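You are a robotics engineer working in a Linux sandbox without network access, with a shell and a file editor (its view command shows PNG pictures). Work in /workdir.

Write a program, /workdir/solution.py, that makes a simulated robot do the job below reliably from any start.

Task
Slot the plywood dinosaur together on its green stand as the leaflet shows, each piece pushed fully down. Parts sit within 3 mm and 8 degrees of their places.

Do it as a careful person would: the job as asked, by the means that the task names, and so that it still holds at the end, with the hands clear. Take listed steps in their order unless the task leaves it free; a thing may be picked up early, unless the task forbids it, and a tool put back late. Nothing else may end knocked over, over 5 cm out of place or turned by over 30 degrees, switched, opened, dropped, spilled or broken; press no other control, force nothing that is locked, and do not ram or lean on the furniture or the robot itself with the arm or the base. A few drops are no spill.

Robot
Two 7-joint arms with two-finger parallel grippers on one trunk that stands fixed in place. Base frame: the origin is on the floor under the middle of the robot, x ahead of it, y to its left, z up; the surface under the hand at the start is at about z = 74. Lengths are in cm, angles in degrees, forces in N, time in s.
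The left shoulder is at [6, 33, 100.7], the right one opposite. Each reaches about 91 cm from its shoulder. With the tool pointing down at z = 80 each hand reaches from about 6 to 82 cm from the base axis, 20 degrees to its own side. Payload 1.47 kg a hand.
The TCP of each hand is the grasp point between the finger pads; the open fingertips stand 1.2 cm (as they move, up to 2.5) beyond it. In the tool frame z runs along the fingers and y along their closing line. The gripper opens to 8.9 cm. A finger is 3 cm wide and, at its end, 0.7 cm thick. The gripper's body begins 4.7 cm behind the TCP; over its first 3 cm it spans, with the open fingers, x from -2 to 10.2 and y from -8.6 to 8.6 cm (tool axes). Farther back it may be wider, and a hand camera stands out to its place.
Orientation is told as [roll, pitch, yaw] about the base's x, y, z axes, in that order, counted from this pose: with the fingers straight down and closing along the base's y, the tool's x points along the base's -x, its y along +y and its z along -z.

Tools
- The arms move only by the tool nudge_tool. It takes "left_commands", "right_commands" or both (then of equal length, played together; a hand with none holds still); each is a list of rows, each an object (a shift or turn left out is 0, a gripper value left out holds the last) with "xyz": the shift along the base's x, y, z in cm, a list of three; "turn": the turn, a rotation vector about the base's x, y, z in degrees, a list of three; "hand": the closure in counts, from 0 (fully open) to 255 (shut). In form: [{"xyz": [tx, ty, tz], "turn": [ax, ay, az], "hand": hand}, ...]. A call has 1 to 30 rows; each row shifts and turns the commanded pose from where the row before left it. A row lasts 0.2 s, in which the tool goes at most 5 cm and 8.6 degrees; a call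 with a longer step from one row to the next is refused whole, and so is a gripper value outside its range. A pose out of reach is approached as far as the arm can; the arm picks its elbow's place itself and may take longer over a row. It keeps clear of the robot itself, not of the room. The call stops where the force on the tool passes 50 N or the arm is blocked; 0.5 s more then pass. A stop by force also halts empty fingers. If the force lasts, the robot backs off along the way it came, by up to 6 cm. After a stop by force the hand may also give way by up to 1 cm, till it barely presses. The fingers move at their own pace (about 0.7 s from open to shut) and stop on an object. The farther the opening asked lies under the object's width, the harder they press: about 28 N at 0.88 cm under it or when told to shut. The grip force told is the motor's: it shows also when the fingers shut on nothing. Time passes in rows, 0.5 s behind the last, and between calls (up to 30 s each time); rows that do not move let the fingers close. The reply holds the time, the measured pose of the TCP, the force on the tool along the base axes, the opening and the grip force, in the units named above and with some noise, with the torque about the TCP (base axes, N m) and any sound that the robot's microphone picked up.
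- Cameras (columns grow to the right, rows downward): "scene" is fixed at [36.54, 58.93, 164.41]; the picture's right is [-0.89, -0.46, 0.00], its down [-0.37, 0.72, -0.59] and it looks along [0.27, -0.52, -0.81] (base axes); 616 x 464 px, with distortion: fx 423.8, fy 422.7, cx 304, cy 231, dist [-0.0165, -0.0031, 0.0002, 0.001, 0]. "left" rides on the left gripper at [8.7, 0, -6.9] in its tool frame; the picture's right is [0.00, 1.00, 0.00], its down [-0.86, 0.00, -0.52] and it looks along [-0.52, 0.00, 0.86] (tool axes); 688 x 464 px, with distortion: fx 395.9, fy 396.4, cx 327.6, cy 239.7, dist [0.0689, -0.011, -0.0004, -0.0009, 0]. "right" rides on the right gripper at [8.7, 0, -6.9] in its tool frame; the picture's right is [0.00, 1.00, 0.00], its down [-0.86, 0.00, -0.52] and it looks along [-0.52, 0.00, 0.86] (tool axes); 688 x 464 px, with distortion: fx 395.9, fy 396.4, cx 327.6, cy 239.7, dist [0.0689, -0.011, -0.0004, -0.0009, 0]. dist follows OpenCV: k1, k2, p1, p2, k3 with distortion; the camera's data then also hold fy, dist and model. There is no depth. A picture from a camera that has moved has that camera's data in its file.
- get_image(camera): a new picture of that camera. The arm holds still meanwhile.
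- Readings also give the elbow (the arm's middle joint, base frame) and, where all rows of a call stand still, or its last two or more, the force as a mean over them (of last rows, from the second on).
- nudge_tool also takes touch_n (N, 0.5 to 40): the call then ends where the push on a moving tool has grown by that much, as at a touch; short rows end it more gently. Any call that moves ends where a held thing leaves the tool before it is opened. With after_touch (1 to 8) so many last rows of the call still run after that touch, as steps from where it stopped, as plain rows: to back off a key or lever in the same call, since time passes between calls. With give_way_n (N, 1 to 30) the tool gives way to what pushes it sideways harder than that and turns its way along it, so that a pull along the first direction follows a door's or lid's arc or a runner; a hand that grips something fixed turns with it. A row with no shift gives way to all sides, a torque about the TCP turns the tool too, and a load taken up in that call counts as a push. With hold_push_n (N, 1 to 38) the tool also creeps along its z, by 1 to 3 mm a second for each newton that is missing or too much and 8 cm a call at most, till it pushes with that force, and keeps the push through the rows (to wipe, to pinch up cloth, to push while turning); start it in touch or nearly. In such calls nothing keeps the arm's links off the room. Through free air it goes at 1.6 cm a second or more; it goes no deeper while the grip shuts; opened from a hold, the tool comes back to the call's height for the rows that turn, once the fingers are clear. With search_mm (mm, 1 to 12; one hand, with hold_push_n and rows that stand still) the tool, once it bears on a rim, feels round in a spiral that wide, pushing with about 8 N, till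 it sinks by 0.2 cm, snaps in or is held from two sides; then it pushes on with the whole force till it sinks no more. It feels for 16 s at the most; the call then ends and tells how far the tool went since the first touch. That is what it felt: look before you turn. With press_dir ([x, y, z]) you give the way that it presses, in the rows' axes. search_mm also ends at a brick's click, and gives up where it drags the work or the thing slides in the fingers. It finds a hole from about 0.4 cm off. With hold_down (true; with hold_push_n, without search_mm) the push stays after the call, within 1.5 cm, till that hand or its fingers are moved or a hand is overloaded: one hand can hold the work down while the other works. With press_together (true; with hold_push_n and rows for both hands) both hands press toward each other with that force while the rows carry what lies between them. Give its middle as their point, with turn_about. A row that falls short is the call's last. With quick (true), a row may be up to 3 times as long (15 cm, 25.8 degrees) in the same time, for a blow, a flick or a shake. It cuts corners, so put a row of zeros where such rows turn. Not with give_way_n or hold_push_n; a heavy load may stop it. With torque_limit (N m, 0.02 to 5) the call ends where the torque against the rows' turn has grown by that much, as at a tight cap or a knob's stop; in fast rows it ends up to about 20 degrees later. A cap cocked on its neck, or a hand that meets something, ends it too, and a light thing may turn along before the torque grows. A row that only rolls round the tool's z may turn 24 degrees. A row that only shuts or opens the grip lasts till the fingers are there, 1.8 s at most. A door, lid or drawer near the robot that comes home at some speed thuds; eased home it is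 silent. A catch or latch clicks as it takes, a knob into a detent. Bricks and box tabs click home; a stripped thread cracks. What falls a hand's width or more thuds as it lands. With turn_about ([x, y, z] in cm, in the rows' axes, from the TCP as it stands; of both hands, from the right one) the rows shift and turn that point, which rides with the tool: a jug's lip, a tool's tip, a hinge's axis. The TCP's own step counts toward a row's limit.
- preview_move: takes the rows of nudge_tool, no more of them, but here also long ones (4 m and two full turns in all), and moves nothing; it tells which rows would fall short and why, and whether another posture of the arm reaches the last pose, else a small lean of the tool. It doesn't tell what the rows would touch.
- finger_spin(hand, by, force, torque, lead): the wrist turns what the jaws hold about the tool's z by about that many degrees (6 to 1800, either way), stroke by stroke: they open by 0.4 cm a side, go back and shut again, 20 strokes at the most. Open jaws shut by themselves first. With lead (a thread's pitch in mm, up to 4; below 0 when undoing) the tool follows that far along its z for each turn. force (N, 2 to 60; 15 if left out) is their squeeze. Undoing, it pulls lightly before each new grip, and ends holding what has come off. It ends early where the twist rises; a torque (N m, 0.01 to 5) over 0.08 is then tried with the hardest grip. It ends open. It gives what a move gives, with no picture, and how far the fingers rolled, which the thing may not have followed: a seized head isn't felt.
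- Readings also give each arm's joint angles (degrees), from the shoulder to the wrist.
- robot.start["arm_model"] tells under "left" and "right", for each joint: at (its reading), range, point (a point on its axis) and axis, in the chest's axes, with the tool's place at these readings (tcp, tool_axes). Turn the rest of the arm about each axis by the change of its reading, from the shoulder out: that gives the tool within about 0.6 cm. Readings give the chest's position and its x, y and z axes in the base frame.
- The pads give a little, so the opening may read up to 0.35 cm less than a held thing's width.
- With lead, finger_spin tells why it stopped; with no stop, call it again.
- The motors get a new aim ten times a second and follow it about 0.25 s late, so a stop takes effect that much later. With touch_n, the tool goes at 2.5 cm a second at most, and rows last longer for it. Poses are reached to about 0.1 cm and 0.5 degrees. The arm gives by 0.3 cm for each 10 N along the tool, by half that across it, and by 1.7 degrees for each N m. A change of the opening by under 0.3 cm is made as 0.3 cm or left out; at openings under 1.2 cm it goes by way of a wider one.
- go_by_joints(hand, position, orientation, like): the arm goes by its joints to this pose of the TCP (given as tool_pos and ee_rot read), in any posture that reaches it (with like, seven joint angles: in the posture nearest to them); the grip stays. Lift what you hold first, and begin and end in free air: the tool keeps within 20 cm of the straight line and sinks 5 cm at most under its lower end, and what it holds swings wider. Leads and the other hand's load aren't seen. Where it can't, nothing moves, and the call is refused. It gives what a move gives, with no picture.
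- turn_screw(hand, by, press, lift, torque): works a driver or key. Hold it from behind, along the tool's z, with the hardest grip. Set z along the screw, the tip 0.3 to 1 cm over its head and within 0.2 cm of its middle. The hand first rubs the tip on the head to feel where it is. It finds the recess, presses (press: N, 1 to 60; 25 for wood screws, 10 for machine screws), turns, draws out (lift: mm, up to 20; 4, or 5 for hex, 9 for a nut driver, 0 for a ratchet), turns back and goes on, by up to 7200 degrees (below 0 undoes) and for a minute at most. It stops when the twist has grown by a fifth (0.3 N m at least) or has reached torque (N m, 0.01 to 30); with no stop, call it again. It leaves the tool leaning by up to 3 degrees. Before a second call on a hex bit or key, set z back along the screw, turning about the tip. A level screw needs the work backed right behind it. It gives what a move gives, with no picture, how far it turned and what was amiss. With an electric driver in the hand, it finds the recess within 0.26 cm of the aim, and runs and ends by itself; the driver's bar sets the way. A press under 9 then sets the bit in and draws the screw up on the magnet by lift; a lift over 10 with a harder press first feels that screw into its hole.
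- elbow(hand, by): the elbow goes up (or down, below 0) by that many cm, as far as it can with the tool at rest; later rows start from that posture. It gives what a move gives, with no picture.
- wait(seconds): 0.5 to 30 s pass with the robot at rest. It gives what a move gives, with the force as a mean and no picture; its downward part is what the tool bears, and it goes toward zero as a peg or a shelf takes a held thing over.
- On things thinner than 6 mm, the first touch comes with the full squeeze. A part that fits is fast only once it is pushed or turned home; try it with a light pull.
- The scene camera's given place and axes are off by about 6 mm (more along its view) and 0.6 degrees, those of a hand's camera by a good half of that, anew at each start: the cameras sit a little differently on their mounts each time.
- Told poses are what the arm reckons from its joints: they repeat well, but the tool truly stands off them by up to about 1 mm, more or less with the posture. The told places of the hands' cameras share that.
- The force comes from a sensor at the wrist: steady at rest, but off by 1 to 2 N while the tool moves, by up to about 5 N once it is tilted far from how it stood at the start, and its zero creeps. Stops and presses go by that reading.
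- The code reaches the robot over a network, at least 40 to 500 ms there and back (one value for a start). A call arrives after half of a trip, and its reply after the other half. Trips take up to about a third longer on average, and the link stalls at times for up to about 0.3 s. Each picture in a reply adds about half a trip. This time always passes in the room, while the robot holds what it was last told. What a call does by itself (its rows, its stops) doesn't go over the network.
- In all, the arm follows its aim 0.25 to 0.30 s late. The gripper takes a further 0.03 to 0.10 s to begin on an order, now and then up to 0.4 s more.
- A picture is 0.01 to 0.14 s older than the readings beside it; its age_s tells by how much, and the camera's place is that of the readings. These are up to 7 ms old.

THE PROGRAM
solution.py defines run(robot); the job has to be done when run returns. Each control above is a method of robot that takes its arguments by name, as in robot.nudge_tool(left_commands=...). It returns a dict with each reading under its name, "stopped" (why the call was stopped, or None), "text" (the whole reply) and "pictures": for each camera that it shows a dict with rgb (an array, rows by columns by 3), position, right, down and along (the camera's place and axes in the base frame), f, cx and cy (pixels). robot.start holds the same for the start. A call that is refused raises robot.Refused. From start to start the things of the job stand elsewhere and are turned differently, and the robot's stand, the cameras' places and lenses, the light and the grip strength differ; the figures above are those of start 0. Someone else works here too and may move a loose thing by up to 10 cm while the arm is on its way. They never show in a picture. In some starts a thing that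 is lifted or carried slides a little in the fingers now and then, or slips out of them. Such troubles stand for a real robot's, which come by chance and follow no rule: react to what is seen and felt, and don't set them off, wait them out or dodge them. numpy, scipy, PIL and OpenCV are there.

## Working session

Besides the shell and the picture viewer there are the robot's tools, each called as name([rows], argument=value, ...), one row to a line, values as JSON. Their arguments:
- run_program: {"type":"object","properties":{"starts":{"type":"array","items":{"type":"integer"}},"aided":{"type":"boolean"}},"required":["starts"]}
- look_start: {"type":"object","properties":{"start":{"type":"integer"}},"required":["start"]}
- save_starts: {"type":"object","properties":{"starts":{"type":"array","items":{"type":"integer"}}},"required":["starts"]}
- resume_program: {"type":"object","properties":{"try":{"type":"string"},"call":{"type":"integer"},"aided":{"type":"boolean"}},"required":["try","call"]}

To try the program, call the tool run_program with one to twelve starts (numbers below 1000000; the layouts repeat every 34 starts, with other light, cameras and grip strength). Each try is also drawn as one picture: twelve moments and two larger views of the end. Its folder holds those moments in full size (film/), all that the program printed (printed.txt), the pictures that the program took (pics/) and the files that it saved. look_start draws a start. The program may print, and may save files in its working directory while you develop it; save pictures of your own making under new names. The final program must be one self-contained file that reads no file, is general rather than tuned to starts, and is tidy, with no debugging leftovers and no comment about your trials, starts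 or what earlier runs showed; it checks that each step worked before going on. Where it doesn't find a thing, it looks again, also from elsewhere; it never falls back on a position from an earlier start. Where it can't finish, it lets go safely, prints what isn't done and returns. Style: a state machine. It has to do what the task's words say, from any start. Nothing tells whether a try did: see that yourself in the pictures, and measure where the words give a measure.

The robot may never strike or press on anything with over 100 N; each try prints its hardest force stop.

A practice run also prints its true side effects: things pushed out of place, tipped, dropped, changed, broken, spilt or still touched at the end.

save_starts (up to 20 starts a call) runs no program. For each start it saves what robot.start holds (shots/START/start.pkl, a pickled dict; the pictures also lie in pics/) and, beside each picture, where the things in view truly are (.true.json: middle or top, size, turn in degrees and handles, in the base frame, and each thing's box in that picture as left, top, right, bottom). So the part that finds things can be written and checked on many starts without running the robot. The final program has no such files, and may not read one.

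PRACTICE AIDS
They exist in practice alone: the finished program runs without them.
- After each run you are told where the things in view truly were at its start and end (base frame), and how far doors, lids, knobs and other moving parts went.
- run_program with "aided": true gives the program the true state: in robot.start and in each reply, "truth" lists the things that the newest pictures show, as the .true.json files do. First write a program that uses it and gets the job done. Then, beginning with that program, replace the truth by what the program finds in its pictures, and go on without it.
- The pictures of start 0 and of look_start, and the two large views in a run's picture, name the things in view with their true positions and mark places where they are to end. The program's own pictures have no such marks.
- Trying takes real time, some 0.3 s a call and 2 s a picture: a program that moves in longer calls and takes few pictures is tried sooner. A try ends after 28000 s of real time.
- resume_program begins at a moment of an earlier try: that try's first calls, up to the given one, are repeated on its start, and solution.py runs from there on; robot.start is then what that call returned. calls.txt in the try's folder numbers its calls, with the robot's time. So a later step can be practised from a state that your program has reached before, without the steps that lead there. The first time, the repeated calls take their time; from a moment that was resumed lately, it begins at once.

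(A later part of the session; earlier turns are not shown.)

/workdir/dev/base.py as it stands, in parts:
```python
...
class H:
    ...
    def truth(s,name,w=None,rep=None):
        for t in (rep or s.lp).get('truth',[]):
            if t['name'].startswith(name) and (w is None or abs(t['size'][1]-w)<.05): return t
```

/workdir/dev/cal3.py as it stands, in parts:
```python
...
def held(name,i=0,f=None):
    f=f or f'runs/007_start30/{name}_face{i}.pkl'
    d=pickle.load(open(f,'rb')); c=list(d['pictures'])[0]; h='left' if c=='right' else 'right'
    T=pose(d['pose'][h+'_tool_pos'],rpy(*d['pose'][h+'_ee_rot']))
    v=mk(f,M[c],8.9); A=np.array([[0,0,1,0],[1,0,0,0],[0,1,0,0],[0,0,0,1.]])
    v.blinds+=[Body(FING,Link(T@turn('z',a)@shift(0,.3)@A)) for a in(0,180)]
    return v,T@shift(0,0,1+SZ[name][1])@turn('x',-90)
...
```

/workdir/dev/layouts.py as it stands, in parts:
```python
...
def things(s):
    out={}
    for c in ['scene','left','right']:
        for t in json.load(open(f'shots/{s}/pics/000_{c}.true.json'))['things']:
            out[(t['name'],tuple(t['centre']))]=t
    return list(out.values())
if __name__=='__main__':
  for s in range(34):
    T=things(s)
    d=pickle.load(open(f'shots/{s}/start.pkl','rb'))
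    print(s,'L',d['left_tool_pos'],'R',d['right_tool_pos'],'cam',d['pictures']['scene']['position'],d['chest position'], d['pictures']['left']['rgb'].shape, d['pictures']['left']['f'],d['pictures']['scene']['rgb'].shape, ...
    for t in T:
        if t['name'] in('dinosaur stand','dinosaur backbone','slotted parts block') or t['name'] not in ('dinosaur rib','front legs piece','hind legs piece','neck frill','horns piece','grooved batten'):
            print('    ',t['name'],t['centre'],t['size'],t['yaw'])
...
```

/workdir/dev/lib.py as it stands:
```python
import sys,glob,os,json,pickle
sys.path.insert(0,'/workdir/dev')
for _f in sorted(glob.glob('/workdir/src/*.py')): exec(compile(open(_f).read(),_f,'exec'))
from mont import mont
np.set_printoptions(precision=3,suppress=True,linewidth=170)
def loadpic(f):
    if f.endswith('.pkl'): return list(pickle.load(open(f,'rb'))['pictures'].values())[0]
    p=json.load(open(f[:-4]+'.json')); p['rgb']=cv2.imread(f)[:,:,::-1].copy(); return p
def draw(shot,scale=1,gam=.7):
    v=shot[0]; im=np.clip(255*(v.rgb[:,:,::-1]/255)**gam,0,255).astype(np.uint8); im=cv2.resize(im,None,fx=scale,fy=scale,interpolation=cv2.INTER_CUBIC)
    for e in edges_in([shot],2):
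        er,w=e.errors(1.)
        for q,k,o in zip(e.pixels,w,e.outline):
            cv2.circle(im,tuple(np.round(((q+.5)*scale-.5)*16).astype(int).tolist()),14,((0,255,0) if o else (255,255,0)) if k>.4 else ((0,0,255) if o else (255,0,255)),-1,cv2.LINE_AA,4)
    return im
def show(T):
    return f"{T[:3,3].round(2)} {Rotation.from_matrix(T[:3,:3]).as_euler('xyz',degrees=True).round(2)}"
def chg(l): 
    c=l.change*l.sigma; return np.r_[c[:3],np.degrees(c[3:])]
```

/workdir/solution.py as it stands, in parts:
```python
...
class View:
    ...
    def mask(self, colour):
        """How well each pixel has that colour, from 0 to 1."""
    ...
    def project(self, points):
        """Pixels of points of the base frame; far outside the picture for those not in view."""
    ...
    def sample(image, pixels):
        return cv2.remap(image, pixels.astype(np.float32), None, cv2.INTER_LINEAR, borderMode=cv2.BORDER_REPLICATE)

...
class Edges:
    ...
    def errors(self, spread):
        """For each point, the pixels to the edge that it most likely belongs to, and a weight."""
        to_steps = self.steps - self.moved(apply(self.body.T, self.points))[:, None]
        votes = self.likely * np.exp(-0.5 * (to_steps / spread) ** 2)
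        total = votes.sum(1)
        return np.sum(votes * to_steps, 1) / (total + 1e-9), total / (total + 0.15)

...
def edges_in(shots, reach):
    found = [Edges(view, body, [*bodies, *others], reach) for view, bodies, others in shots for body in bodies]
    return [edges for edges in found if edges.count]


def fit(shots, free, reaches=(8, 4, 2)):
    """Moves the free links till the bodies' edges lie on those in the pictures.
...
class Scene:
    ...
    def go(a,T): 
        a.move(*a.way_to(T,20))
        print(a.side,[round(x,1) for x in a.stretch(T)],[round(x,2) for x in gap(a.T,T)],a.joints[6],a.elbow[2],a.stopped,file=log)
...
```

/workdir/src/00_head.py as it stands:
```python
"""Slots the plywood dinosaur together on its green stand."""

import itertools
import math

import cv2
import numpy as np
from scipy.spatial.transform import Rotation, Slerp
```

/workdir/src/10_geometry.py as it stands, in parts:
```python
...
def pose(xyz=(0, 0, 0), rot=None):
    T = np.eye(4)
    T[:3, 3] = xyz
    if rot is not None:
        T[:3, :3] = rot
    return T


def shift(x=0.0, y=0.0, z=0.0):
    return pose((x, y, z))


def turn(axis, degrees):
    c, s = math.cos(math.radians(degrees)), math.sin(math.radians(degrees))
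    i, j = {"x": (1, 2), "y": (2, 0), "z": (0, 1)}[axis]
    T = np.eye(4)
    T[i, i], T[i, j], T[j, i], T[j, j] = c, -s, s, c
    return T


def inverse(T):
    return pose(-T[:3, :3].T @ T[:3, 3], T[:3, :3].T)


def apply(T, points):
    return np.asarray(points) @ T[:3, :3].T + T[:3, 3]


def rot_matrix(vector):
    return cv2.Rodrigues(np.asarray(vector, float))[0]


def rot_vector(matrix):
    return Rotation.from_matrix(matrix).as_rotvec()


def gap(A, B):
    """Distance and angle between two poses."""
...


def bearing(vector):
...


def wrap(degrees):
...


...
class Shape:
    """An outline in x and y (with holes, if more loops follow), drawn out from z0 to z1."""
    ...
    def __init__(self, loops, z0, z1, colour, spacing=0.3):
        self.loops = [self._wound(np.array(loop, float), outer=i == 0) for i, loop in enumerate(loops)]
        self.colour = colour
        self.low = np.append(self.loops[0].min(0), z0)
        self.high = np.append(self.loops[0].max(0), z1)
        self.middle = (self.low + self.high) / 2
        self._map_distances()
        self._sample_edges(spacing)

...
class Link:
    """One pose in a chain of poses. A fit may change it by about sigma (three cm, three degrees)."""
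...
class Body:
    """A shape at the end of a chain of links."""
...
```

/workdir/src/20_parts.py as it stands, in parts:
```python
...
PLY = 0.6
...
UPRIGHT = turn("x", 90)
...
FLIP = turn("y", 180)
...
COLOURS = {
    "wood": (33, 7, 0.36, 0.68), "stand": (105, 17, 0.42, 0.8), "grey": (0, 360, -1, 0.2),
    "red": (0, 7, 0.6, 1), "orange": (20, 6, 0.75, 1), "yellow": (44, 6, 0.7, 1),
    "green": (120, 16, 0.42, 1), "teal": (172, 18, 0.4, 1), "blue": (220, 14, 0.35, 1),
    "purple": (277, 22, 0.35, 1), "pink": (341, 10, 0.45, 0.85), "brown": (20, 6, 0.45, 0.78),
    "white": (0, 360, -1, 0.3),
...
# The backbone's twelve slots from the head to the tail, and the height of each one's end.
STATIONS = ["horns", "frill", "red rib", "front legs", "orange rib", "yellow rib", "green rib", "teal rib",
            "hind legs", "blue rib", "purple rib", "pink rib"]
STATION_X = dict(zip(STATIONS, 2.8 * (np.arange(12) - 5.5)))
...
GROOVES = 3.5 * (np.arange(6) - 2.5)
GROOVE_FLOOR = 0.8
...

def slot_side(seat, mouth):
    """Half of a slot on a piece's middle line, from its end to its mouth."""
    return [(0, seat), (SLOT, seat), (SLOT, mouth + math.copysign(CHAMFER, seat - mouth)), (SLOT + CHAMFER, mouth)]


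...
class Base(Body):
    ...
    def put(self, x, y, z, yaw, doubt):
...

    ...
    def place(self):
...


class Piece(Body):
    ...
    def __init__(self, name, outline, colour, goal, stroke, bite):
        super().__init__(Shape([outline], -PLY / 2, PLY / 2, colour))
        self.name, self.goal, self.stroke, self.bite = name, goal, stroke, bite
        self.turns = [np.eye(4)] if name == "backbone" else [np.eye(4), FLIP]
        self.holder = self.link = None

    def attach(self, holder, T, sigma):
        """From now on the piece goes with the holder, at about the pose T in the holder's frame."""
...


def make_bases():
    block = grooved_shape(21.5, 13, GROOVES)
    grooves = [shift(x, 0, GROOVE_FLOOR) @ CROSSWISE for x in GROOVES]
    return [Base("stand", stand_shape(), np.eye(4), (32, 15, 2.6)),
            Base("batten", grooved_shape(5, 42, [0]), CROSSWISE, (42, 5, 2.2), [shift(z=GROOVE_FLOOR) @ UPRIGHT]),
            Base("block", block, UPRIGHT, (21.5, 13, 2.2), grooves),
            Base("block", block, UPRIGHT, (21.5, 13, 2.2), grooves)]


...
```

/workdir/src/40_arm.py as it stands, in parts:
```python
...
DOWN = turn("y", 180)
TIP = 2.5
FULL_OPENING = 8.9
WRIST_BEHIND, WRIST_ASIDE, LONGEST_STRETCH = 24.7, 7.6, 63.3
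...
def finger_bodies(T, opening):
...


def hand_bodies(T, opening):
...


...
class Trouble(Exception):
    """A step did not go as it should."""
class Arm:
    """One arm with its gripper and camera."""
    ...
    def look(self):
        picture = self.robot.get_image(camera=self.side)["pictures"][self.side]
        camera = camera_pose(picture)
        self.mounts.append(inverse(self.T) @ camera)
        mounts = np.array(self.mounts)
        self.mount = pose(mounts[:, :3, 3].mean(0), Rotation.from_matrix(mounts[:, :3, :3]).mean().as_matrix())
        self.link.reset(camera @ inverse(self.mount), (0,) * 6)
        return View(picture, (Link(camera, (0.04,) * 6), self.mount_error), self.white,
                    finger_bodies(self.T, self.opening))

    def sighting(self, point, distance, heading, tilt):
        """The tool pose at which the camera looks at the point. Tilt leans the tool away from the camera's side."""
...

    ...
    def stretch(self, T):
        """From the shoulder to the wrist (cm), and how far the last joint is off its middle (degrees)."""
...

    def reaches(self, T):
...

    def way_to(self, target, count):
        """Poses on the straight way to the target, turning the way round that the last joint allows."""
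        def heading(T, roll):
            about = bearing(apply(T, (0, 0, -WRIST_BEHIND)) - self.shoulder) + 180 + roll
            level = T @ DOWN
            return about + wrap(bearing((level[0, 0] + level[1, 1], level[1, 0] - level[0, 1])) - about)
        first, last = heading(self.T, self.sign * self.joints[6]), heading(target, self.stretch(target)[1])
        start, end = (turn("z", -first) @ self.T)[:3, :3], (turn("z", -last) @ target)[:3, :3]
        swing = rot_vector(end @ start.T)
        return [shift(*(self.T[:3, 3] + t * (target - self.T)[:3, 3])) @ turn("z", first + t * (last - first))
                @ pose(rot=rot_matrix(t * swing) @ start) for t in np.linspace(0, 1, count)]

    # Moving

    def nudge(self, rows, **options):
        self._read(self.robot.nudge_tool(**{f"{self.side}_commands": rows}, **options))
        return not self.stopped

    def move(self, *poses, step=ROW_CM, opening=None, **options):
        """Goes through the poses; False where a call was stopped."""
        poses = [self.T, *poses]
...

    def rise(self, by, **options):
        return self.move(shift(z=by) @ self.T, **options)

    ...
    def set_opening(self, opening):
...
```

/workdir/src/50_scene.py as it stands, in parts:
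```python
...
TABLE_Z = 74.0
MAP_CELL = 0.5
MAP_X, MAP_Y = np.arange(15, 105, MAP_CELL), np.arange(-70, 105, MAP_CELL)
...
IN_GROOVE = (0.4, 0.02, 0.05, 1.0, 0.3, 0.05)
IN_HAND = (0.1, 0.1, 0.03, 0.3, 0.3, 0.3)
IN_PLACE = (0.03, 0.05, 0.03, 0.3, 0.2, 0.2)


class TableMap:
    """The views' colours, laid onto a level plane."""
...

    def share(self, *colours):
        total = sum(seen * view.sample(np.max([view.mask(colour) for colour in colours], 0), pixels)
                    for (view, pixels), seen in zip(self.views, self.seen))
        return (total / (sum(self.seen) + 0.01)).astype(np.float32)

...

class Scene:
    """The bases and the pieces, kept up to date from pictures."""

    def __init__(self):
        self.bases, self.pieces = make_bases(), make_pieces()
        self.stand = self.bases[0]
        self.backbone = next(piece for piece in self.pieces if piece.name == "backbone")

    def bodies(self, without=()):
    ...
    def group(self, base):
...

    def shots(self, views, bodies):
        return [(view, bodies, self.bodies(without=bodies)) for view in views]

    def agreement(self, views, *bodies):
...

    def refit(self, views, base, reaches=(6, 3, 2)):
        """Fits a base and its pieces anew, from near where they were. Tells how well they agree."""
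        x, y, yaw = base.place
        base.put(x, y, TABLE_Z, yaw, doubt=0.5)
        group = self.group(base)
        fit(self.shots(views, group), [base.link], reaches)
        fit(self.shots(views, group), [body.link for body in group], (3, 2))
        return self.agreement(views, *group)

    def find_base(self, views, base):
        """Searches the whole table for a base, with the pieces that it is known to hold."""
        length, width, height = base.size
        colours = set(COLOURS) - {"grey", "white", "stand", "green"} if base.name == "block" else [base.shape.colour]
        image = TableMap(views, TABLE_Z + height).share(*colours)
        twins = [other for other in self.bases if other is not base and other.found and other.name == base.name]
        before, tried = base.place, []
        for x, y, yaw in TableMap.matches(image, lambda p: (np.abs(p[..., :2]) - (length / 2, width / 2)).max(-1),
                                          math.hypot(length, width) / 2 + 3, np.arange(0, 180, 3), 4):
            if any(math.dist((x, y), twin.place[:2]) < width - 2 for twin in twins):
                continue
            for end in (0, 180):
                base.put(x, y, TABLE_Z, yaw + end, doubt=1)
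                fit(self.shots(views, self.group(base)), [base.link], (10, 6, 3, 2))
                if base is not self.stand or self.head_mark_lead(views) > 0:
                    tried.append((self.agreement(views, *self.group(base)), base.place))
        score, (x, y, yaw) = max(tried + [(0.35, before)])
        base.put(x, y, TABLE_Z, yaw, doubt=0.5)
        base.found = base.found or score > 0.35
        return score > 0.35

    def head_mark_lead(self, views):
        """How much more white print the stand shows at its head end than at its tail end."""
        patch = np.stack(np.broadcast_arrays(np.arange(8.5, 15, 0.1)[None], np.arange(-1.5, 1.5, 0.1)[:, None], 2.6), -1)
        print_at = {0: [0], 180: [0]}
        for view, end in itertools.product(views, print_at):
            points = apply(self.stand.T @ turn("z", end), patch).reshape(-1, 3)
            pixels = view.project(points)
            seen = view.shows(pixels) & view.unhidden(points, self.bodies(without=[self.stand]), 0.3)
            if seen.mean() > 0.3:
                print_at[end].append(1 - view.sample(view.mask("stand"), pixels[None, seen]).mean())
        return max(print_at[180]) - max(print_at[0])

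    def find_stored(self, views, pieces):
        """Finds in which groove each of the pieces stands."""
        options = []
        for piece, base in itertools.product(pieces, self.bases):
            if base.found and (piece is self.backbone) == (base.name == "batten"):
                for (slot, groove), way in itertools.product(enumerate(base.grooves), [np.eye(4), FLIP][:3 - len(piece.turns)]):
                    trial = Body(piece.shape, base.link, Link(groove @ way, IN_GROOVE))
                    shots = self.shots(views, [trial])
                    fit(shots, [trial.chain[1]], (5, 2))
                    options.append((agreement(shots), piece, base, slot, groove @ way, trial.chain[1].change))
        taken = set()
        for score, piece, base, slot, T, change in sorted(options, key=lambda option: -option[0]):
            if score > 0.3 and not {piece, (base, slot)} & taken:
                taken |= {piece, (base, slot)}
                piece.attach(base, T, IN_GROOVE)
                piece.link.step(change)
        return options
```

```bash
cd /workdir && python3 - <<'E'
import re
s=open('src/40_arm.py').read()
a=s.index('    def way_to(self'); b=s.index('    # Moving')
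s=s[:a]+'''    def way(self, start, target):
        """Poses on the straight way between two poses, turning the way round that the last joint allows."""
        def heading(T):
            roll = self.stretch(T)[1]
            if T is self.T:
                roll = self.sign * self.joints[6] + wrap(roll - self.sign * self.joints[6])
            about = bearing(apply(T, (0, 0, -WRIST_BEHIND)) - self.shoulder) + 180 + roll
            level = T @ DOWN
            return about + wrap(bearing((level[0, 0] + level[1, 1], level[1, 0] - level[0, 1])) - about)
        first, last = heading(start), heading(target)
        lean, end = (turn("z", -first) @ start)[:3, :3], (turn("z", -last) @ target)[:3, :3]
        swing = rot_vector(end @ lean.T)
        count = 2 + int(max(gap(start, target)[0] / 2, abs(last - first) / 5, np.linalg.norm(swing) / 0.1))
        return [shift(*(start[:3, 3] + t * (target - start)[:3, 3])) @ turn("z", first + t * (last - first))
                @ pose(rot=rot_matrix(t * swing) @ lean) for t in np.linspace(0, 1, count)]

'''+s[b:]
s=s.replace('''    def rise(self''','''    def settle(self, target, **options):
        """Goes to the pose and takes out what error is left."""
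        for _ in range(3):
            distance, angle = gap(self.T, target)
            if (distance > 0.04 or angle > 0.2) and not self.move(target, **options):
                return False
        return True

    def rise(self''')
open('src/40_arm.py','w').write(s)

s=open('src/50_scene.py').read()
a=s.index('    def share(self'); b=s.index('class Scene')
s=s[:a]+'''    def share(self, colours):
        """For each cell, how surely it has one of the colours and how surely it has none."""
        total = sum(seen * view.sample(np.max([view.mask(colour) for colour in colours], 0), pixels)
                    for (view, pixels), seen in zip(self.views, self.seen))
        weight = sum(self.seen)
        return np.float32(total / (weight + 0.01)), np.float32((weight - total) / (weight + 0.01))

    def matches(self, colours, distance, radius, yaws, count):
        """Where an outline (given by its distance function) is best filled by the colours and not overrun."""
        has, lacks = self.share(colours)
        steps = np.arange(-round(radius / MAP_CELL), round(radius / MAP_CELL) + 1) * MAP_CELL
        around = np.stack(np.broadcast_arrays(steps[None], steps[:, None], 0.0), -1)
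        scores = []
        for yaw in yaws:
            outside = distance(apply(turn("z", -yaw), around))
            inner, ring = outside < -0.1, (outside > 0.4) & (outside < 2.5)
            scores.append(sum(cv2.filter2D(image, -1, np.float32(area / area.sum()), borderType=cv2.BORDER_CONSTANT)
                              for image, area in ((has, inner), (lacks, ring))) - 1)
        best, which = np.max(scores, 0), np.argmax(scores, 0)
        for _ in range(count):
            row, column = np.unravel_index(best.argmax(), best.shape)
            if best[row, column] > 0.3:
                yield MAP_X[column], MAP_Y[row], yaws[which[row, column]]
            cv2.circle(best, (int(column), int(row)), round(2.5 / MAP_CELL), -1, -1)


'''+s[b:]
a=s.index('    def find_base(self'); b=s.index('    def head_mark_lead')
s=s[:a]+'''    def find_base(self, views, base):
        """Searches the whole table for a base, with the pieces that it is known to hold."""
        length, width, height = base.size
        colours = set(COLOURS) - {"grey", "white", "stand", "green"} if base.name == "block" else [base.shape.colour]
        twins = [other for other in self.bases if other is not base and other.found and other.name == base.name]
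        before, tried = base.place, []
        for x, y, yaw in TableMap(views, TABLE_Z + height).matches(
                colours, lambda p: (np.abs(p[..., :2]) - (length / 2, width / 2)).max(-1),
                math.hypot(length, width) / 2 + 3, np.arange(0, 180, 3), 8):
            if any(math.dist((x, y), twin.place[:2]) < width - 2 for twin in twins):
                continue
            nearest = [min(views, key=lambda view: np.abs(view.project((x, y, TABLE_Z)) / view.size - 0.5).max())]
            for end in (0, 180):
                base.put(x, y, TABLE_Z, yaw + end, doubt=1)
                fit(self.shots(nearest, self.group(base)), [base.link], (10, 6, 3, 2))
                if base is not self.stand or self.head_mark_lead(views) > 0:
                    tried.append((self.agreement(nearest, *self.group(base)), base.place))
        score, (x, y, yaw) = max(tried + [(AGREES, before)])
        base.put(x, y, TABLE_Z, yaw, doubt=0.5)
        base.found = base.found or score > AGREES
        return score > AGREES

'''+s[b:]
a=s.index('    def find_stored(self')
s=s[:a]+'''    def find_stored(self, views, piece):
        """Finds in which groove the piece stands."""
        options = []
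        for base in self.bases:
            if piece is not self.backbone or base.name == "batten":
                for groove, way in itertools.product(self.free_grooves(base), piece.faces):
                    piece.attach(base, groove @ way, IN_GROOVE)
                    fit(self.shots(views, [piece]), [piece.link], (5, 2))
                    options.append((self.agreement(views, piece), base, piece.link.T))
        score, base, T = max(options, key=lambda option: option[0], default=(0, None, None))
        piece.holder = None
        if score > AGREES:
            piece.attach(base, T, IN_GROOVE)
        return options

    def free_grooves(self, base):
        return [groove for groove in base.grooves
                if all(abs((inverse(groove) @ piece.link.T)[2, 3]) > 1 for piece in self.group(base)[1:])]
'''
s=s.replace('''IN_PLACE = (0.03, 0.05, 0.03, 0.3, 0.2, 0.2)
''','''IN_PLACE = (0.03, 0.05, 0.03, 0.3, 0.2, 0.2)
AGREES = 0.45
''').replace("IN_HAND = (0.1, 0.1, 0.03, 0.3, 0.3, 0.3)","IN_HAND = (0.3, 0.3, 0.03, 0.3, 0.3, 3.0)")
open('src/50_scene.py','w').write(s)

s=open('src/20_parts.py').read()
s=s.replace('''        self.turns = [np.eye(4)] if name == "backbone" else [np.eye(4), FLIP]
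''','''        self.turns, self.faces = [np.eye(4)], [np.eye(4)]
        (self.faces if name == "backbone" else self.turns).append(FLIP)
''').replace('[shift(z=GROOVE_FLOOR) @ UPRIGHT]','[shift(z=GROOVE_FLOOR) @ UPRIGHT]')
open('src/20_parts.py','w').write(s)
s=open('src/50_scene.py').read()
s=s.replace("piece.attach(base, groove @ way, IN_GROOVE)","piece.attach(base, groove @ way @ shift(-piece.shape.middle[0]), IN_GROOVE)")
open('src/50_scene.py','w').write(s)
s=open('src/00_head.py').read()
s=s.replace("import math\n","import math\nfrom collections import Counter, namedtuple\n")
open('src/00_head.py','w').write(s)
E
cat > src/60_plan.py <<'E'


# ---------------------------------------------------------------- planning

APPROACH_OPENING, RELEASE_OPENING = 1.6, 1.25
HEADROOM = 2.0
HAND_CLOUD = np.vstack([apply(body.T, body.shape.points[::4]) for body in hand_bodies(np.eye(4), APPROACH_OPENING)])

# The grip is the tool's pose in the piece's frame, the seat is the piece's pose in the holder's frame.
Plan = namedtuple("Plan", "cost piece arm grip holder seat")


def clearance(these, those):
    """About the least distance between two sets of bodies, up to Shape.BORDER."""
    least = Shape.BORDER
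    for a, b in itertools.product(these, those):
        a_in_b = inverse(b.T) @ a.T
        if math.dist(apply(a_in_b, a.shape.middle), b.shape.middle) < a.shape.radius + b.shape.radius + least:
            least = min(least, b.shape.distance(apply(a_in_b, a.shape.points)).min(),
                        a.shape.distance(apply(inverse(a_in_b), b.shape.points)).min())
    return least


def raised(bodies, heights):
    return [Body(body.shape, Link(shift(z=z) @ body.T)) for body in bodies for z in heights]


def top_grips(piece):
    """Ways to hold an upright piece from above, each with its cost."""
    for way, tilt, less in itertools.product((np.eye(4), FLIP), range(-20, 51, 5), (0, 0.3, 0.6)):
        cost = (abs(tilt - 10) / 15) ** 2 + 3 * less
        pinch = shift(0, piece.shape.high[1] - piece.bite + less + 1)
        yield cost, way @ pinch @ turn("z", tilt) @ UPRIGHT @ shift(z=1 - TIP)


class Planner:
    """Finds grips and ways for one piece, or for an empty hand, among all the other things."""

    def __init__(self, scene, arms, piece=None):
        self.scene, self.arms, self.piece = scene, arms, piece
        self.obstacles = scene.bodies(without=[piece])
        heights = np.full((len(MAP_Y), len(MAP_X)), TABLE_Z + scene.stand.size[2], np.float32)
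        for body in self.obstacles:
            points = apply(body.T, body.shape.points)
            np.maximum.at(heights, self._cells(points), points[:, 2])
        self.heights = cv2.dilate(heights, np.ones((2 * round(HEADROOM / MAP_CELL) + 1,) * 2))
        self.top = TABLE_Z + max(other.goal[2, 3] + other.shape.high[1] for other in scene.pieces)

    @staticmethod
    def _cells(points):
        return tuple(np.clip(np.rint((points[:, axis] - marks[0]) / MAP_CELL).astype(int), 0, len(marks) - 1)
                     for axis, marks in ((1, MAP_Y), (0, MAP_X)))

    def route(self, arm, start, target, grip=None):
        """Poses from over the start to over the target: higher than the tallest thing where the arm
        reaches that, and always clear of what stands below. None if there is no such way."""
        cloud = HAND_CLOUD
        if grip is not None:
            cloud = np.vstack([cloud, apply(inverse(grip), self.piece.shape.points[::3])])
        poses = []
        for T in arm.way(start, target):
            points = apply(T, cloud)
            need = max(0, (self.heights[self._cells(points)] - points[:, 2]).max() + HEADROOM / 2)
            wish = max(need, self.top + HEADROOM - points[:, 2].min())
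            reached = next(filter(arm.reaches, (shift(z=z) @ T for z in np.linspace(wish, need, 8))), None)
            if reached is None:
                return None
            poses.append(reached)
        return poses

    def is_free(self, T, grip, opening, obstacles):
        """Whether the hand can come down to, and leave, the piece at the pose T."""
        return clearance(raised(hand_bodies(T @ grip, opening), (0, 1.5, 3.5)), obstacles) > 0.2

    def transfer(self, source, holder, seat, also_clear_of=()):
        """The best way to bring the piece from the pose `source` to its seat in one go."""
        options = [Plan(cost, self.piece, arm, grip, holder, seat @ way) for cost, grip in top_grips(self.piece)
                   for arm in self.arms if arm.reaches(source @ grip) for way in self.piece.turns
                   if arm.reaches(holder.link.T @ seat @ way @ grip)]
        options = [plan._replace(cost=plan.cost + self._strain(plan, source)) for plan in options]
        for plan in sorted(options, key=lambda plan: plan.cost):
            goal = holder.link.T @ plan.seat
            if (self.route(plan.arm, source @ plan.grip, goal @ plan.grip, plan.grip)
                    and self.is_free(goal, plan.grip, RELEASE_OPENING, [*self.obstacles, *also_clear_of])
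                    and self.is_free(source, plan.grip, APPROACH_OPENING, self.obstacles)):
                return plan
        return None

    @staticmethod
    def _strain(plan, source):
        ends = [plan.arm.stretch(T @ plan.grip) for T in (source, plan.holder.link.T @ plan.seat)]
        return sum((max(0, length - 56) / 6) ** 2 + (roll / 120) ** 2 for length, roll in ends)

    def direct(self, source):
        return self.transfer(source, self.scene.stand, self.piece.goal)

    def relay(self):
        """A way to stand the piece in another groove, from which it can go onto the dinosaur."""
        backbone = [self.scene.as_mounted(self.scene.backbone)]
        options = []
        for base in self.scene.bases:
            offsets = np.arange(-14, 15, 7) if base.name == "batten" else [0]
            for groove, offset in itertools.product(self.scene.free_grooves(base), offsets):
                T = base.link.T @ groove @ shift(offset)
                if clearance(raised([Body(self.piece.shape, Link(T))], (0, 4, 8)), backbone) > 2:
                    first = self.transfer(self.piece.T, base, groove @ shift(offset), backbone)
                    second = first and self.direct(T)
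                    if second:
                        options.append(first._replace(cost=first.cost + second.cost))
        return min(options, key=lambda plan: plan.cost, default=None)

    def in_the_way(self):
        """Waiting pieces that could not be lifted out once this piece is mounted."""
        mounted = [self.scene.as_mounted(self.piece)]
        for other in self.scene.pieces:
            if other is not self.piece and other.holder is not self.scene.stand:
                grip = min(top_grips(other), key=lambda option: option[0])[1]
                if clearance(raised([other], (0, 4, 8)) + finger_bodies(other.T @ grip, APPROACH_OPENING), mounted) < 0.8:
                    yield other
E
cat > src/70_job.py <<'E'


# ---------------------------------------------------------------- the job

HOVER = 1.0


class Job:
    """The state machine. Each state does one step, checks it, and returns the next state."""

    def __init__(self, robot):
        self.arms = [Arm(robot, "left"), Arm(robot, "right")]
        self.scene = Scene()
        self.plan = None
        self.troubles = Counter()

    def run(self):
        state = self.get_ready
        while state:
            try:
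                state = state()
            except Trouble as trouble:
                state = self.recover(trouble)

    # States

    def get_ready(self):
        for arm in self.arms:
            arm.rise(max(0.5, self.resting(arm)[2, 3] - arm.T[2, 3]))
            arm.move(*arm.way(arm.T, self.resting(arm)))
        return self.survey

    def survey(self):
        views = []
        for x, y in ((60, -20), (45, -5), (42, 25), (60, 20), (60, 52)):
            arm = self.nearer_arm((x, y))
            self.travel(arm, arm.sighting(np.array([x, y, TABLE_Z]), 50, 180, 25), FULL_OPENING)
            views.append(arm.look())
        for base in self.scene.bases:
            if not self.scene.find_base(views, base):
                raise Trouble(f"the {base.name} was not found")
        return self.calibrate

    def calibrate(self):
        scene = self.scene
        views = {base: self.look_around(self.nearer_arm(base.place), base)
                 for base in sorted(scene.bases, key=lambda base: -base.place[1])}
        every = sum(views.values(), [])
        cameras = [arm.mount_error for arm in self.arms] + [view.chain[0] for view in every]
        fit([(view, [base], []) for base in views for view in views[base]],
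            cameras + [base.link for base in scene.bases], (8, 5, 3))
        for piece in sorted(scene.pieces, key=lambda piece: -piece.shape.radius):
            scene.find_stored(every, piece)
        fit(scene.shots(every, scene.bodies()), cameras + [body.link for body in scene.bodies()], (3, 2))
        for piece in scene.pieces:
            if not piece.holder:
                raise Trouble(f"the {piece.name} was not found")
        return self.choose

    def choose(self):
        piece = next((piece for piece in self.scene.pieces if piece.holder is not self.scene.stand), None)
        if piece is None:
            return self.finish
        planner = Planner(self.scene, self.arms, piece)
        clearing = (Planner(self.scene, self.arms, other).relay() for other in planner.in_the_way())
        self.plan = next(filter(None, clearing), None) or planner.direct(piece.T) or planner.relay()
        if not self.plan:
            raise Trouble(f"no hand can fetch the {piece.name}")
        return self.pick

    def pick(self):
        _, piece, arm, grip, _, _ = self.plan
        self.travel(arm, piece.T @ grip, APPROACH_OPENING)
        if self.scene.refit([arm.look()], piece.holder) < AGREES:
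            raise Trouble(f"the {piece.name} is no longer where it was")
        target = upright(piece.T) @ grip
        arm.move(shift(z=arm.T[2, 3] - target[2, 3]) @ target)
        if not arm.settle(target, touch_n=6):
            raise Trouble(f"the hand met something above the {piece.name}")
        arm.set_opening(0)
        if abs(arm.opening - PLY) > 0.25:
            raise Trouble(f"the fingers missed the {piece.name}")
        piece.attach(arm, inverse(grip), IN_HAND)
        arm.rise(2, step=0.5)
        return self.carry

    def carry(self):
        _, piece, arm, _, holder, _ = self.plan
        self.travel(arm, self.aim())
        if self.scene.refit([arm.look()], holder) < AGREES:
            raise Trouble(f"the {holder.name} is no longer where it was")
        return self.align

    def align(self):
        _, piece, arm, _, holder, seat = self.plan
        hover = shift(z=self.stroke() + HOVER)
        watcher = self.watch(apply(hover @ holder.link.T @ seat, (0, 2, 0)))
        target = hover @ self.aim()
        arm.move(shift(z=arm.T[2, 3] - target[2, 3]) @ target)
        if not arm.move(target, touch_n=6):
            raise Trouble(f"the {piece.name} met something above its place")
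        views = [arm.look(), watcher.look()]
        self.scene.refit(views, holder, held=piece)
        return self.insert

    def insert(self):
        return None

    def finish(self):
        for arm in self.arms:
            self.travel(arm, self.resting(arm))

    def recover(self, trouble):
        print(trouble)

    # Helpers

    def other(self, arm):
        return self.arms[arm is self.arms[0]]

    def nearer_arm(self, place):
        return min(self.arms, key=lambda arm: math.dist(arm.shoulder[:2], place[:2]))

    @staticmethod
    def resting(arm):
        return shift(arm.shoulder[0] + 38, arm.shoulder[1] + 22 * arm.sign, TABLE_Z + 36) @ turn("z", 180) @ DOWN

    def held_by(self, arm):
        return next((piece for piece in self.scene.pieces if piece.holder is arm), None)

    def aim(self):
        """The tool's pose at which the held piece is in its seat."""
        _, piece, _, _, holder, seat = self.plan
        return holder.link.T @ seat @ inverse(piece.link.T)

    def stroke(self):
        return self.plan.piece.stroke if self.plan.holder is self.scene.stand else 1.4

    def travel(self, arm, target, opening=None):
        """Goes over everything to the target, or to a pose straight above it."""
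        load, other = self.held_by(arm), self.other(arm)
        route = Planner(self.scene, self.arms, load).route(arm, arm.T, target, load and inverse(load.link.T))
        if not route:
            raise Trouble(f"the {arm.side} hand has no way to its aim")
        if gap(other.T, self.resting(other))[0] > 2 and min(arm.room(T, other) for T in route) < 18 + 2 * (load.shape.radius if load else 0):
            self.travel(other, self.resting(other))
        if not (arm.settle(route[0]) if gap(arm.T, route[0])[0] > 0.5 else True) or not arm.move(*route, opening=opening):
            raise Trouble(f"the {arm.side} hand was stopped on its way: {arm.stopped}")
        if gap(arm.T, route[-1])[0] > 1:
            raise Trouble(f"the {arm.side} hand fell short of its aim")

    def look_around(self, arm, base):
        views = []
        for heading, tilt in ((90, 0), (180, 0), (180, 30), (180, 55), (270, 0)):
            target = arm.sighting(apply(base.link.T, (0, 0, 4)), 36, heading, tilt)
            if not arm.reaches(target):
                target = arm.sighting(apply(base.link.T, (0, 0, 4)), 36, (heading + 180) / 2, 55)
            if arm.reaches(target) and gap(arm.T, target)[0] > 2:
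                self.travel(arm, target, FULL_OPENING)
                views.append(arm.look())
        return views

    def watch(self, point):
        """Brings the free hand's camera to where it sees the face of the held piece."""
        _, _, arm, _, holder, seat = self.plan
        watcher = self.other(arm)
        natural = bearing(point - watcher.shoulder)
        normal = bearing((holder.link.T @ seat)[:, 2])
        options = []
        for swing, tilt, distance in itertools.product(range(-60, 61, 10), (65, 75), (30, 36, 42, 50)):
            target = watcher.sighting(point, distance, natural + swing + 180, tilt)
            askew = abs(wrap(2 * (natural + swing - normal))) / 2
            if watcher.reaches(target) and watcher.room(target, arm) > 18:
                options.append(((askew / 30) ** 2 + (swing / 40) ** 2 + distance / 10 - tilt / 20, target))
        if options:
            self.travel(watcher, min(options, key=lambda option: option[0])[1], FULL_OPENING)
        return watcher


def run(robot):
    Job(robot).run()
E
python3 - <<'E'
s=open('/workdir/src/10_geometry.py').read()
s=s.replace('''        self.middle = (self.low + self.high) / 2
''','''        self.middle = (self.low + self.high) / 2
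        self.radius = math.dist(self.low, self.middle)
''')
open('/workdir/src/10_geometry.py','w').write(s)
s=open('/workdir/src/20_parts.py').read()
s=s.replace('''def slot_side(''','''def upright(T):
    """The pose of a piece at T, without its lean."""
    return shift(*T[:3, 3]) @ turn("z", bearing(T[:, 0])) @ UPRIGHT


def slot_side(''',1)
open('/workdir/src/20_parts.py','w').write(s)
s=open('/workdir/src/40_arm.py').read()
s=s.replace('''    def way(self''','''    def outline(self, T):
        """Points along the middle of the hand, its camera and the forearm, with the tool at T."""
        hand = apply(T, [(0, 0, 0), (0, 0, -8), (9, 0, -8), (0, 0, -16), (0, 0, -WRIST_BEHIND)])
        return np.vstack([hand, np.linspace(hand[-1], self.shoulder + (0, 0, 29), 8)])

    def room(self, T, other):
        """How far this arm's middle line, with the tool at T, is from that of the other arm."""
        return np.linalg.norm(self.outline(T)[:, None] - other.outline(other.T), axis=-1).min()

    def way(self''')
open('/workdir/src/40_arm.py','w').write(s)
s=open('/workdir/src/50_scene.py').read()
a=s.index('    def refit(self'); b=s.index('    def find_base')
s=s[:a]+'''    def refit(self, views, base, held=None):
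        """Fits a base, its pieces and a held piece anew, as the first view's hand reckons places.
        Tells how well the base and its pieces agree with the views."""
        x, y, yaw = base.place
        base.put(x, y, TABLE_Z, yaw, doubt=0.5)
        bodies = self.group(base) + [held] * bool(held)
        cameras = [view.chain[0] for view in views[1:]]
        fit(self.shots(views, bodies), cameras + [body.link for body in (base, held) if body], (10, 6, 3))
        fit(self.shots(views, bodies), cameras + [body.link for body in bodies], (3, 2))
        return self.agreement(views, *self.group(base))

'''+s[b:]
open('/workdir/src/50_scene.py','w').write(s)
s=open('/workdir/src/40_arm.py').read()
s=s.replace("Link(camera, (0.04,) * 6)","Link(camera, (0.06,) * 6)")
open('/workdir/src/40_arm.py','w').write(s)
E
cat > dev/hook.py <<'E'

# ======== dev hook
import pickle, time, traceback
np.set_printoptions(precision=2,suppress=True,linewidth=200)
_log=open('log.txt','w')
def LOG(*a): print(*a,file=_log,flush=True)
def chg(l):
    c=l.change*l.sigma; return np.r_[c[:3],np.degrees(c[3:])]
def six(T): return np.r_[T[:3,3],np.degrees(rot_vector(T[:3,:3]))]
class Spy:
    def __init__(s,r): s.r=r; s.start=r.start; s.Refused=r.Refused; s.n=0; s.t=0; s.truth={}; s.last=None
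    def __getattr__(s,name):
        def f(**k):
            rep=getattr(s.r,name)(**k); s.n+=1; s.t=rep.get('time_s',s.t); s.last=rep
            extra=[l for l in rep['text'].split('\n') if l and not l.startswith(('left_','right_','time_s','chest','every row'))]
            if extra and name!='get_image': LOG('      #',s.n,name,' | '.join(extra)[:400])
            for t in rep.get('truth') or []:
                key=(t['name'],tuple(t['size']),t['centre'][1]>20 if 'block' in t['name'] else 0); o=s.truth.get(key)
                if o and any(w in t['name'] for w in('stand','block','batten')) and (math.dist(o['centre'],t['centre'])>.25 or abs(o['yaw']-t['yaw'])>1.5): LOG('   !!! MOVED',s.n,t['name'],o['centre'],o['yaw'],'->',t['centre'],t['yaw'])
                s.truth[key]=t
            return rep
        return f
def draw(shot,scale=1,gam=.7):
    v=shot[0]; im=np.clip(255*(v.rgb[:,:,::-1]/255)**gam,0,255).astype(np.uint8); im=cv2.resize(im,None,fx=scale,fy=scale,interpolation=cv2.INTER_CUBIC)
    for e in edges_in([shot],2):
        er,w=e.errors(1.)
        for q,k,o in zip(e.pixels,w,e.outline):
            cv2.circle(im,tuple(np.round(((q+.5)*scale-.5)*16).astype(int).tolist()),12,((0,255,0) if o else (255,255,0)) if k>.4 else ((0,0,255) if o else (255,0,255)),-1,cv2.LINE_AA,4)
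    return im
def after(cls,name):
    def deco(g):
        old=getattr(cls,name)
        def new(*a,**k):
            r=old(*a,**k); g(r,*a,**k); return r
        setattr(cls,name,new)
    return deco
@after(Arm,'look')
def _(v,arm): v.name=f'{SPY.n+1:03d}_{arm.side}'
@after(Scene,'refit')
def _(r,sc,views,base,held=None,**k):
    LOG('    refit',[v.name for v in views],base.name,round(r,2),chg(base.link),*[('cam',chg(v.chain[0])) for v in views[1:]])
    if held: LOG('      held',[round(sc.agreement([v],held),2) for v in views],chg(held.link))
    for v in views: cv2.imwrite(f'ov_{v.name}.jpg',draw(sc.shots([v],sc.group(base)+[held]*bool(held))[0],1.5))
@after(Scene,'find_base')
def _(r,sc,views,base): LOG('    find_base',base.name,r,np.array(base.place))
@after(Scene,'find_stored')
def _(r,sc,views,p): LOG('    find_stored',p.name,p.holder and (p.holder.name,p.T[:3,3],round(sc.agreement(views,p),2)))
@after(Job,'calibrate')
def _(r,j): LOG('    mounts',[chg(a.mount_error) for a in j.arms],[np.array(b.place) for b in j.scene.bases])
@after(Job,'choose')
def _(r,j):
    p=j.plan
    if p: LOG('  PLAN',p.piece.name,p.arm.side,p.holder.name,'cost',round(p.cost,1),'tilt',round(math.degrees(math.acos(np.clip(-p.grip[1,2],-1,1)))),p.grip[:3,3],[np.array(p.arm.stretch(T@p.grip)) for T in(p.piece.T,p.holder.link.T@p.seat)])
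def _run(self):
    state=self.get_ready
    while state:
        t0=time.process_time(); LOG(f'[{SPY.n} {SPY.t:.0f}s]',state.__name__)
        try: state=state()
        except Trouble as e:
            LOG('  TROUBLE',e,[(six(a.T),a.joints) for a in self.arms]); state=self.recover(e)
        if time.process_time()-t0>5: LOG('    cpu',round(time.process_time()-t0,1))
Job.run=_run
def run(robot):
    global SPY,JOB
    SPY=Spy(robot); JOB=Job(SPY)
    try: JOB.run()
    except Exception: LOG(traceback.format_exc()); print('CRASH')
E
cat > dev/ins1.py <<'E'
def insert(self):
    _, piece, arm, _, holder, seat = self.plan
    watcher=self.other(arm)
    T=self.aim(); st=self.stroke()
    arm.settle(shift(z=st+.5)@T); LOG('    hover err',six(inverse(shift(z=st+.5)@T)@arm.T))
    arm.nudge([{},{},{}]); f0=arm.force; t0=arm.torque
    z=st+.5
    while z>-1.6:
        d=.4 if z>1 else .2
        z-=d
        ok=arm.nudge([{'xyz':[0,0,-d]},{},{}])
        LOG('    z',round(z,2),'meas',arm.T[:3,3]-T[:3,3],six(inverse(T)@arm.T)[3:],'F',arm.force-f0,'M',arm.torque-t0)
        if not ok or (arm.force-f0)[2]>(35 if holder is self.scene.stand else 8): break
    arm.rise(.0); LOG('    relax',arm.T[:3,3]-T[:3,3],arm.force-f0)
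    arm.nudge([{'xyz':[0,0,max(0,(arm.force-f0)[2]*.025)]},{},{}]); LOG('    relax',arm.T[:3,3]-T[:3,3],arm.force-f0)
    arm.set_opening(RELEASE_OPENING); LOG('    open',arm.opening,arm.T[:3,3]-T[:3,3],arm.force-f0)
    arm.rise(piece.bite+3,step=1)
    piece.attach(holder,seat,IN_PLACE if holder is self.scene.stand else IN_GROOVE)
    views=[arm.look(),watcher.look()]
    self.scene.refit(views,holder)
    for p in self.scene.group(holder)[1:]:
        if p is piece or p.shape.colour=='wood': LOG('      placed',p.name,round(self.scene.agreement(views,p),2),chg(p.link))
    return self.choose
Job.insert=insert
E
cat src/*.py dev/hook.py dev/ins1.py > solution.py
cat > dev/t_plan.py <<'E'
from lib import *
from layouts import things
import time,types
W={(9.4,14.7):'front legs',(11.6,14.8):'hind legs',(8.0,9.6):'red rib',(10.0,10.9):'orange rib',(11.4,11.8):'yellow rib',(10.8,11.3):'green rib',(9.4,10.4):'teal rib',(7.0,8.7):'blue rib',(5.6,7.7):'purple rib',(4.4,6.6):'pink rib',(9.8,8.5):'frill',(4.6,8.1):'horns',(.6,8.1):'backbone'}
LEFT=['purple rib','horns','orange rib','front legs','teal rib','red rib']; RIGHT=['green rib','pink rib','hind legs','frill','yellow rib','blue rib']
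def setup(s):
    T=things(s); d=pickle.load(open(f'shots/{s}/start.pkl','rb'))
    j=Job(types.SimpleNamespace(start=d)); S=j.scene; P={p.name:p for p in S.pieces}
    tr={W.get(tuple(t['size'][1:]),t['name']):t for t in T}
    st=tr['dinosaur stand']; S.stand.put(*st['centre'][:2],74,st['yaw'],.5)
    b=tr['backbone']; S.bases[1].put(*b['centre'][:2],74,b['yaw'],.5); P['backbone'].attach(S.bases[1],S.bases[1].grooves[0]@shift(.7),IN_GROOVE)
    for base,names in zip(S.bases[2:],(LEFT,RIGHT)):
        i,t=[(i,tr[n]) for i,n in enumerate(names) if n in tr][0]
        c=apply(shift(*t['centre'])@turn('z',t['yaw']),(-GROOVES[i],0,0)); base.put(*c[:2],74,t['yaw'],.5)
        for g,n in zip(base.grooves,names): P[n].attach(base,g,IN_GROOVE)
    for b in S.bases: b.found=True
    return j
if __name__=='__main__':
  for s in map(int,sys.argv[1:]) if sys.argv[1:] else range(34):
    try: j=setup(s)
    except (KeyError,IndexError): print(s,'no truth'); continue
    out=[];tm=0
    try:
      while len(out)<25:
        t=time.time()
        if j.choose()!=j.pick: break
        tm=max(tm,time.time()-t)
        p=j.plan; out.append(f"{p.piece.name[:3]}:{p.arm.side[0]}{round(math.degrees(math.acos(np.clip(-p.grip[1,2],-1,1))))}"+('' if p.holder is j.scene.stand else '>'+p.holder.name[:2].upper()))
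        p.piece.attach(p.holder,p.seat,IN_PLACE)
    except Trouble as e: out.append('!!!'+str(e))
    print(s,' '.join(out),round(tm,1),flush=True)
E
timeout 560 python3 dev/t_plan.py
```

```text
Traceback (most recent call last):
  File "/workdir/dev/t_plan.py", line 26, in <module>
    if j.choose()!=j.pick: break
       ~~~~~~~~^^
  File "/workdir/src/70_job.py", line 66, in choose
    self.plan = next(filter(None, clearing), None) or planner.direct(piece.T) or planner.relay()
                ~~~~^^^^^^^^^^^^^^^^^^^^^^^^^^^^^^
  File "/workdir/src/70_job.py", line 65, in <genexpr>
    clearing = (Planner(self.scene, self.arms, other).relay() for other in planner.in_the_way())
                                                                           ~~~~~~~~~~~~~~~~~~^^
  File "/workdir/src/60_plan.py", line 114, in in_the_way
    mounted = [self.scene.as_mounted(self.piece)]
               ^^^^^^^^^^^^^^^^^^^^^
AttributeError: 'Scene' object has no attribute 'as_mounted'
```

```bash
cd /workdir && python3 - <<'E'
s=open('/workdir/src/50_scene.py').read()
s=s.replace('''    def shots(self''','''    def as_mounted(self, piece):
        return Body(piece.shape, self.stand.link, Link(piece.goal))

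    def shots(self''')
open('/workdir/src/50_scene.py','w').write(s)
E
timeout 560 python3 dev/t_plan.py
```

```text
0 fro:l10 hin:r10 bac:l10 ora:l0 red:l10 tea:l10 gre:r15 yel:r15 !!!no hand can fetch the pink rib 0.2
1 fro:l10 hin:l15 red:l10>BL bac:l10 ora:l10 red:l10 tea:l10 gre:l10 yel:l10 !!!no hand can fetch the pink rib 0.2
2 fro:l10 hin:r10 bac:l10 ora:l0 red:l10 tea:l10 gre:r15 yel:r15 !!!no hand can fetch the pink rib 0.2
3 fro:l15 hin:l15 bac:l50 ora:l15 red:l15 tea:l10 gre:l10 yel:l20 !!!no hand can fetch the pink rib 0.3
4 fro:l10 hin:l10 red:l10>BL gre:l10>BL bac:l20 ora:l0 red:l10 tea:l10 gre:l10 yel:l10 !!!no hand can fetch the pink rib 0.2
5 fro:l10 hin:r25 bac:l10 ora:l0 red:l10 tea:l10 gre:l25 yel:r10>BA yel:l10 !!!no hand can fetch the pink rib 0.9
6 fro:l10 hin:r10 bac:l10 ora:l0 red:l10 tea:l10 gre:r15 yel:r20 !!!no hand can fetch the pink rib 0.2
7 fro:l10 hin:l30 bac:l25 ora:l10 red:l10 tea:l10 gre:l20 yel:r15>BA yel:l10 !!!no hand can fetch the pink rib 0.8
8 fro:l10 hin:l10 bac:l10 ora:l0 red:l10 tea:l10 gre:l10 yel:l10 !!!no hand can fetch the pink rib 0.2
9 fro:l10 hin:r20 bac:l10 ora:l10 red:l10 tea:l10 gre:l20 yel:r10>BA yel:l10 !!!no hand can fetch the pink rib 0.7
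10 fro:l10 hin:r20 bac:l10 ora:l0 red:l10 tea:l10 gre:l25 yel:l40 !!!no hand can fetch the pink rib 0.3
11 fro:l10 hin:r10 bac:l10 ora:l0 red:l10 tea:l10 gre:l15 yel:l25 !!!no hand can fetch the pink rib 0.2
12 fro:l10 hin:r25 bac:l20 ora:l15 red:l15 tea:l15 gre:l20 yel:l35 !!!no hand can fetch the pink rib 0.2
13 fro:l10 hin:l10 red:l10>BL bac:l15 ora:l0 red:l10 tea:l10 gre:l10 yel:l10 !!!no hand can fetch the pink rib 0.2
14 fro:l10 hin:r20 bac:l10 ora:l10 red:l10 tea:l10 gre:r35 yel:r15>BA yel:l10 !!!no hand can fetch the pink rib 0.9
15 fro:l10 hin:r25 bac:l10 ora:l10 red:l10 tea:l10 gre:l20 yel:r15>BA yel:l10 !!!no hand can fetch the pink rib 0.7
16 fro:l10 hin:l15 bac:l15 ora:l10 red:l10 tea:l10 gre:l10 yel:l10 !!!no hand can fetch the pink rib 0.2
17 fro:l10 hin:l10 bac:l15 ora:l0 red:l10 tea:l10 gre:l10 yel:l10 !!!no hand can fetch the pink rib 0.3
18 fro:l10 hin:r15 red:l10>BL bac:l10 ora:l0 red:l10 tea:l10 gre:l10 yel:r35 !!!no hand can fetch the pink rib 0.2
19 fro:l10 hin:r15 red:l10>BL bac:l10 ora:l0 red:l10 tea:l10 gre:l20 yel:r30 !!!no hand can fetch the pink rib 0.2
20 fro:l10 hin:l15 gre:l10>BL bac:l10 ora:l0 red:l10 tea:l10 gre:l10 yel:l25 !!!no hand can fetch the pink rib 0.3
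21 fro:l10 hin:l20 bac:l10 ora:l10 red:l10 tea:l15 gre:l15 yel:l30 !!!no hand can fetch the pink rib 0.2
22 fro:l15 hin:r25 !!!no hand can fetch the backbone 0.0
23 fro:l10 hin:r15 bac:l10 ora:l0 red:l10 tea:l10 gre:l10 yel:l30 !!!no hand can fetch the pink rib 0.2
24 fro:l15 hin:r20 !!!no hand can fetch the backbone 0.1
25 fro:l10 hin:l10 red:l10>BL bac:l25 ora:l0 red:l10 tea:l10 gre:l10 yel:l25 !!!no hand can fetch the pink rib 0.3
26 fro:l10 hin:r15 bac:l10 ora:l0 red:l10 tea:l10 gre:l15 yel:r10>BL yel:l10 !!!no hand can fetch the pink rib 0.8
27 fro:l10 hin:l40 bac:l10 ora:l15 red:l10 tea:l10 gre:l15 yel:r15>BA yel:l10 !!!no hand can fetch the pink rib 0.4
28 fro:l10 hin:l10 bac:l25 ora:l0 red:l10 tea:l10 gre:l10 yel:l10 !!!no hand can fetch the pink rib 0.3
29 fro:l10 hin:l10 gre:l10>BL bac:l15 ora:l15 red:l10 tea:l10 gre:l10 yel:l20 !!!no hand can fetch the pink rib 0.3
30 fro:l10 hin:l10 bac:l10 ora:l0 red:l10 tea:l10 gre:l10 yel:l10 !!!no hand can fetch the pink rib 0.2
31 fro:l10 hin:l15 bac:l10 ora:l10 red:l10 tea:l10 gre:l10 yel:l20 !!!no hand can fetch the pink rib 0.2
32 fro:l10 hin:r35 bac:l10 ora:l10 red:l10 tea:l10 gre:l20 yel:r15>BA yel:l10 !!!no hand can fetch the pink rib 0.8
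33 fro:l10 hin:r15 gre:r10>BL bac:l10 ora:l0 red:l10 tea:l10 gre:r20 yel:r25 !!!no hand can fetch the pink rib 0.3
```

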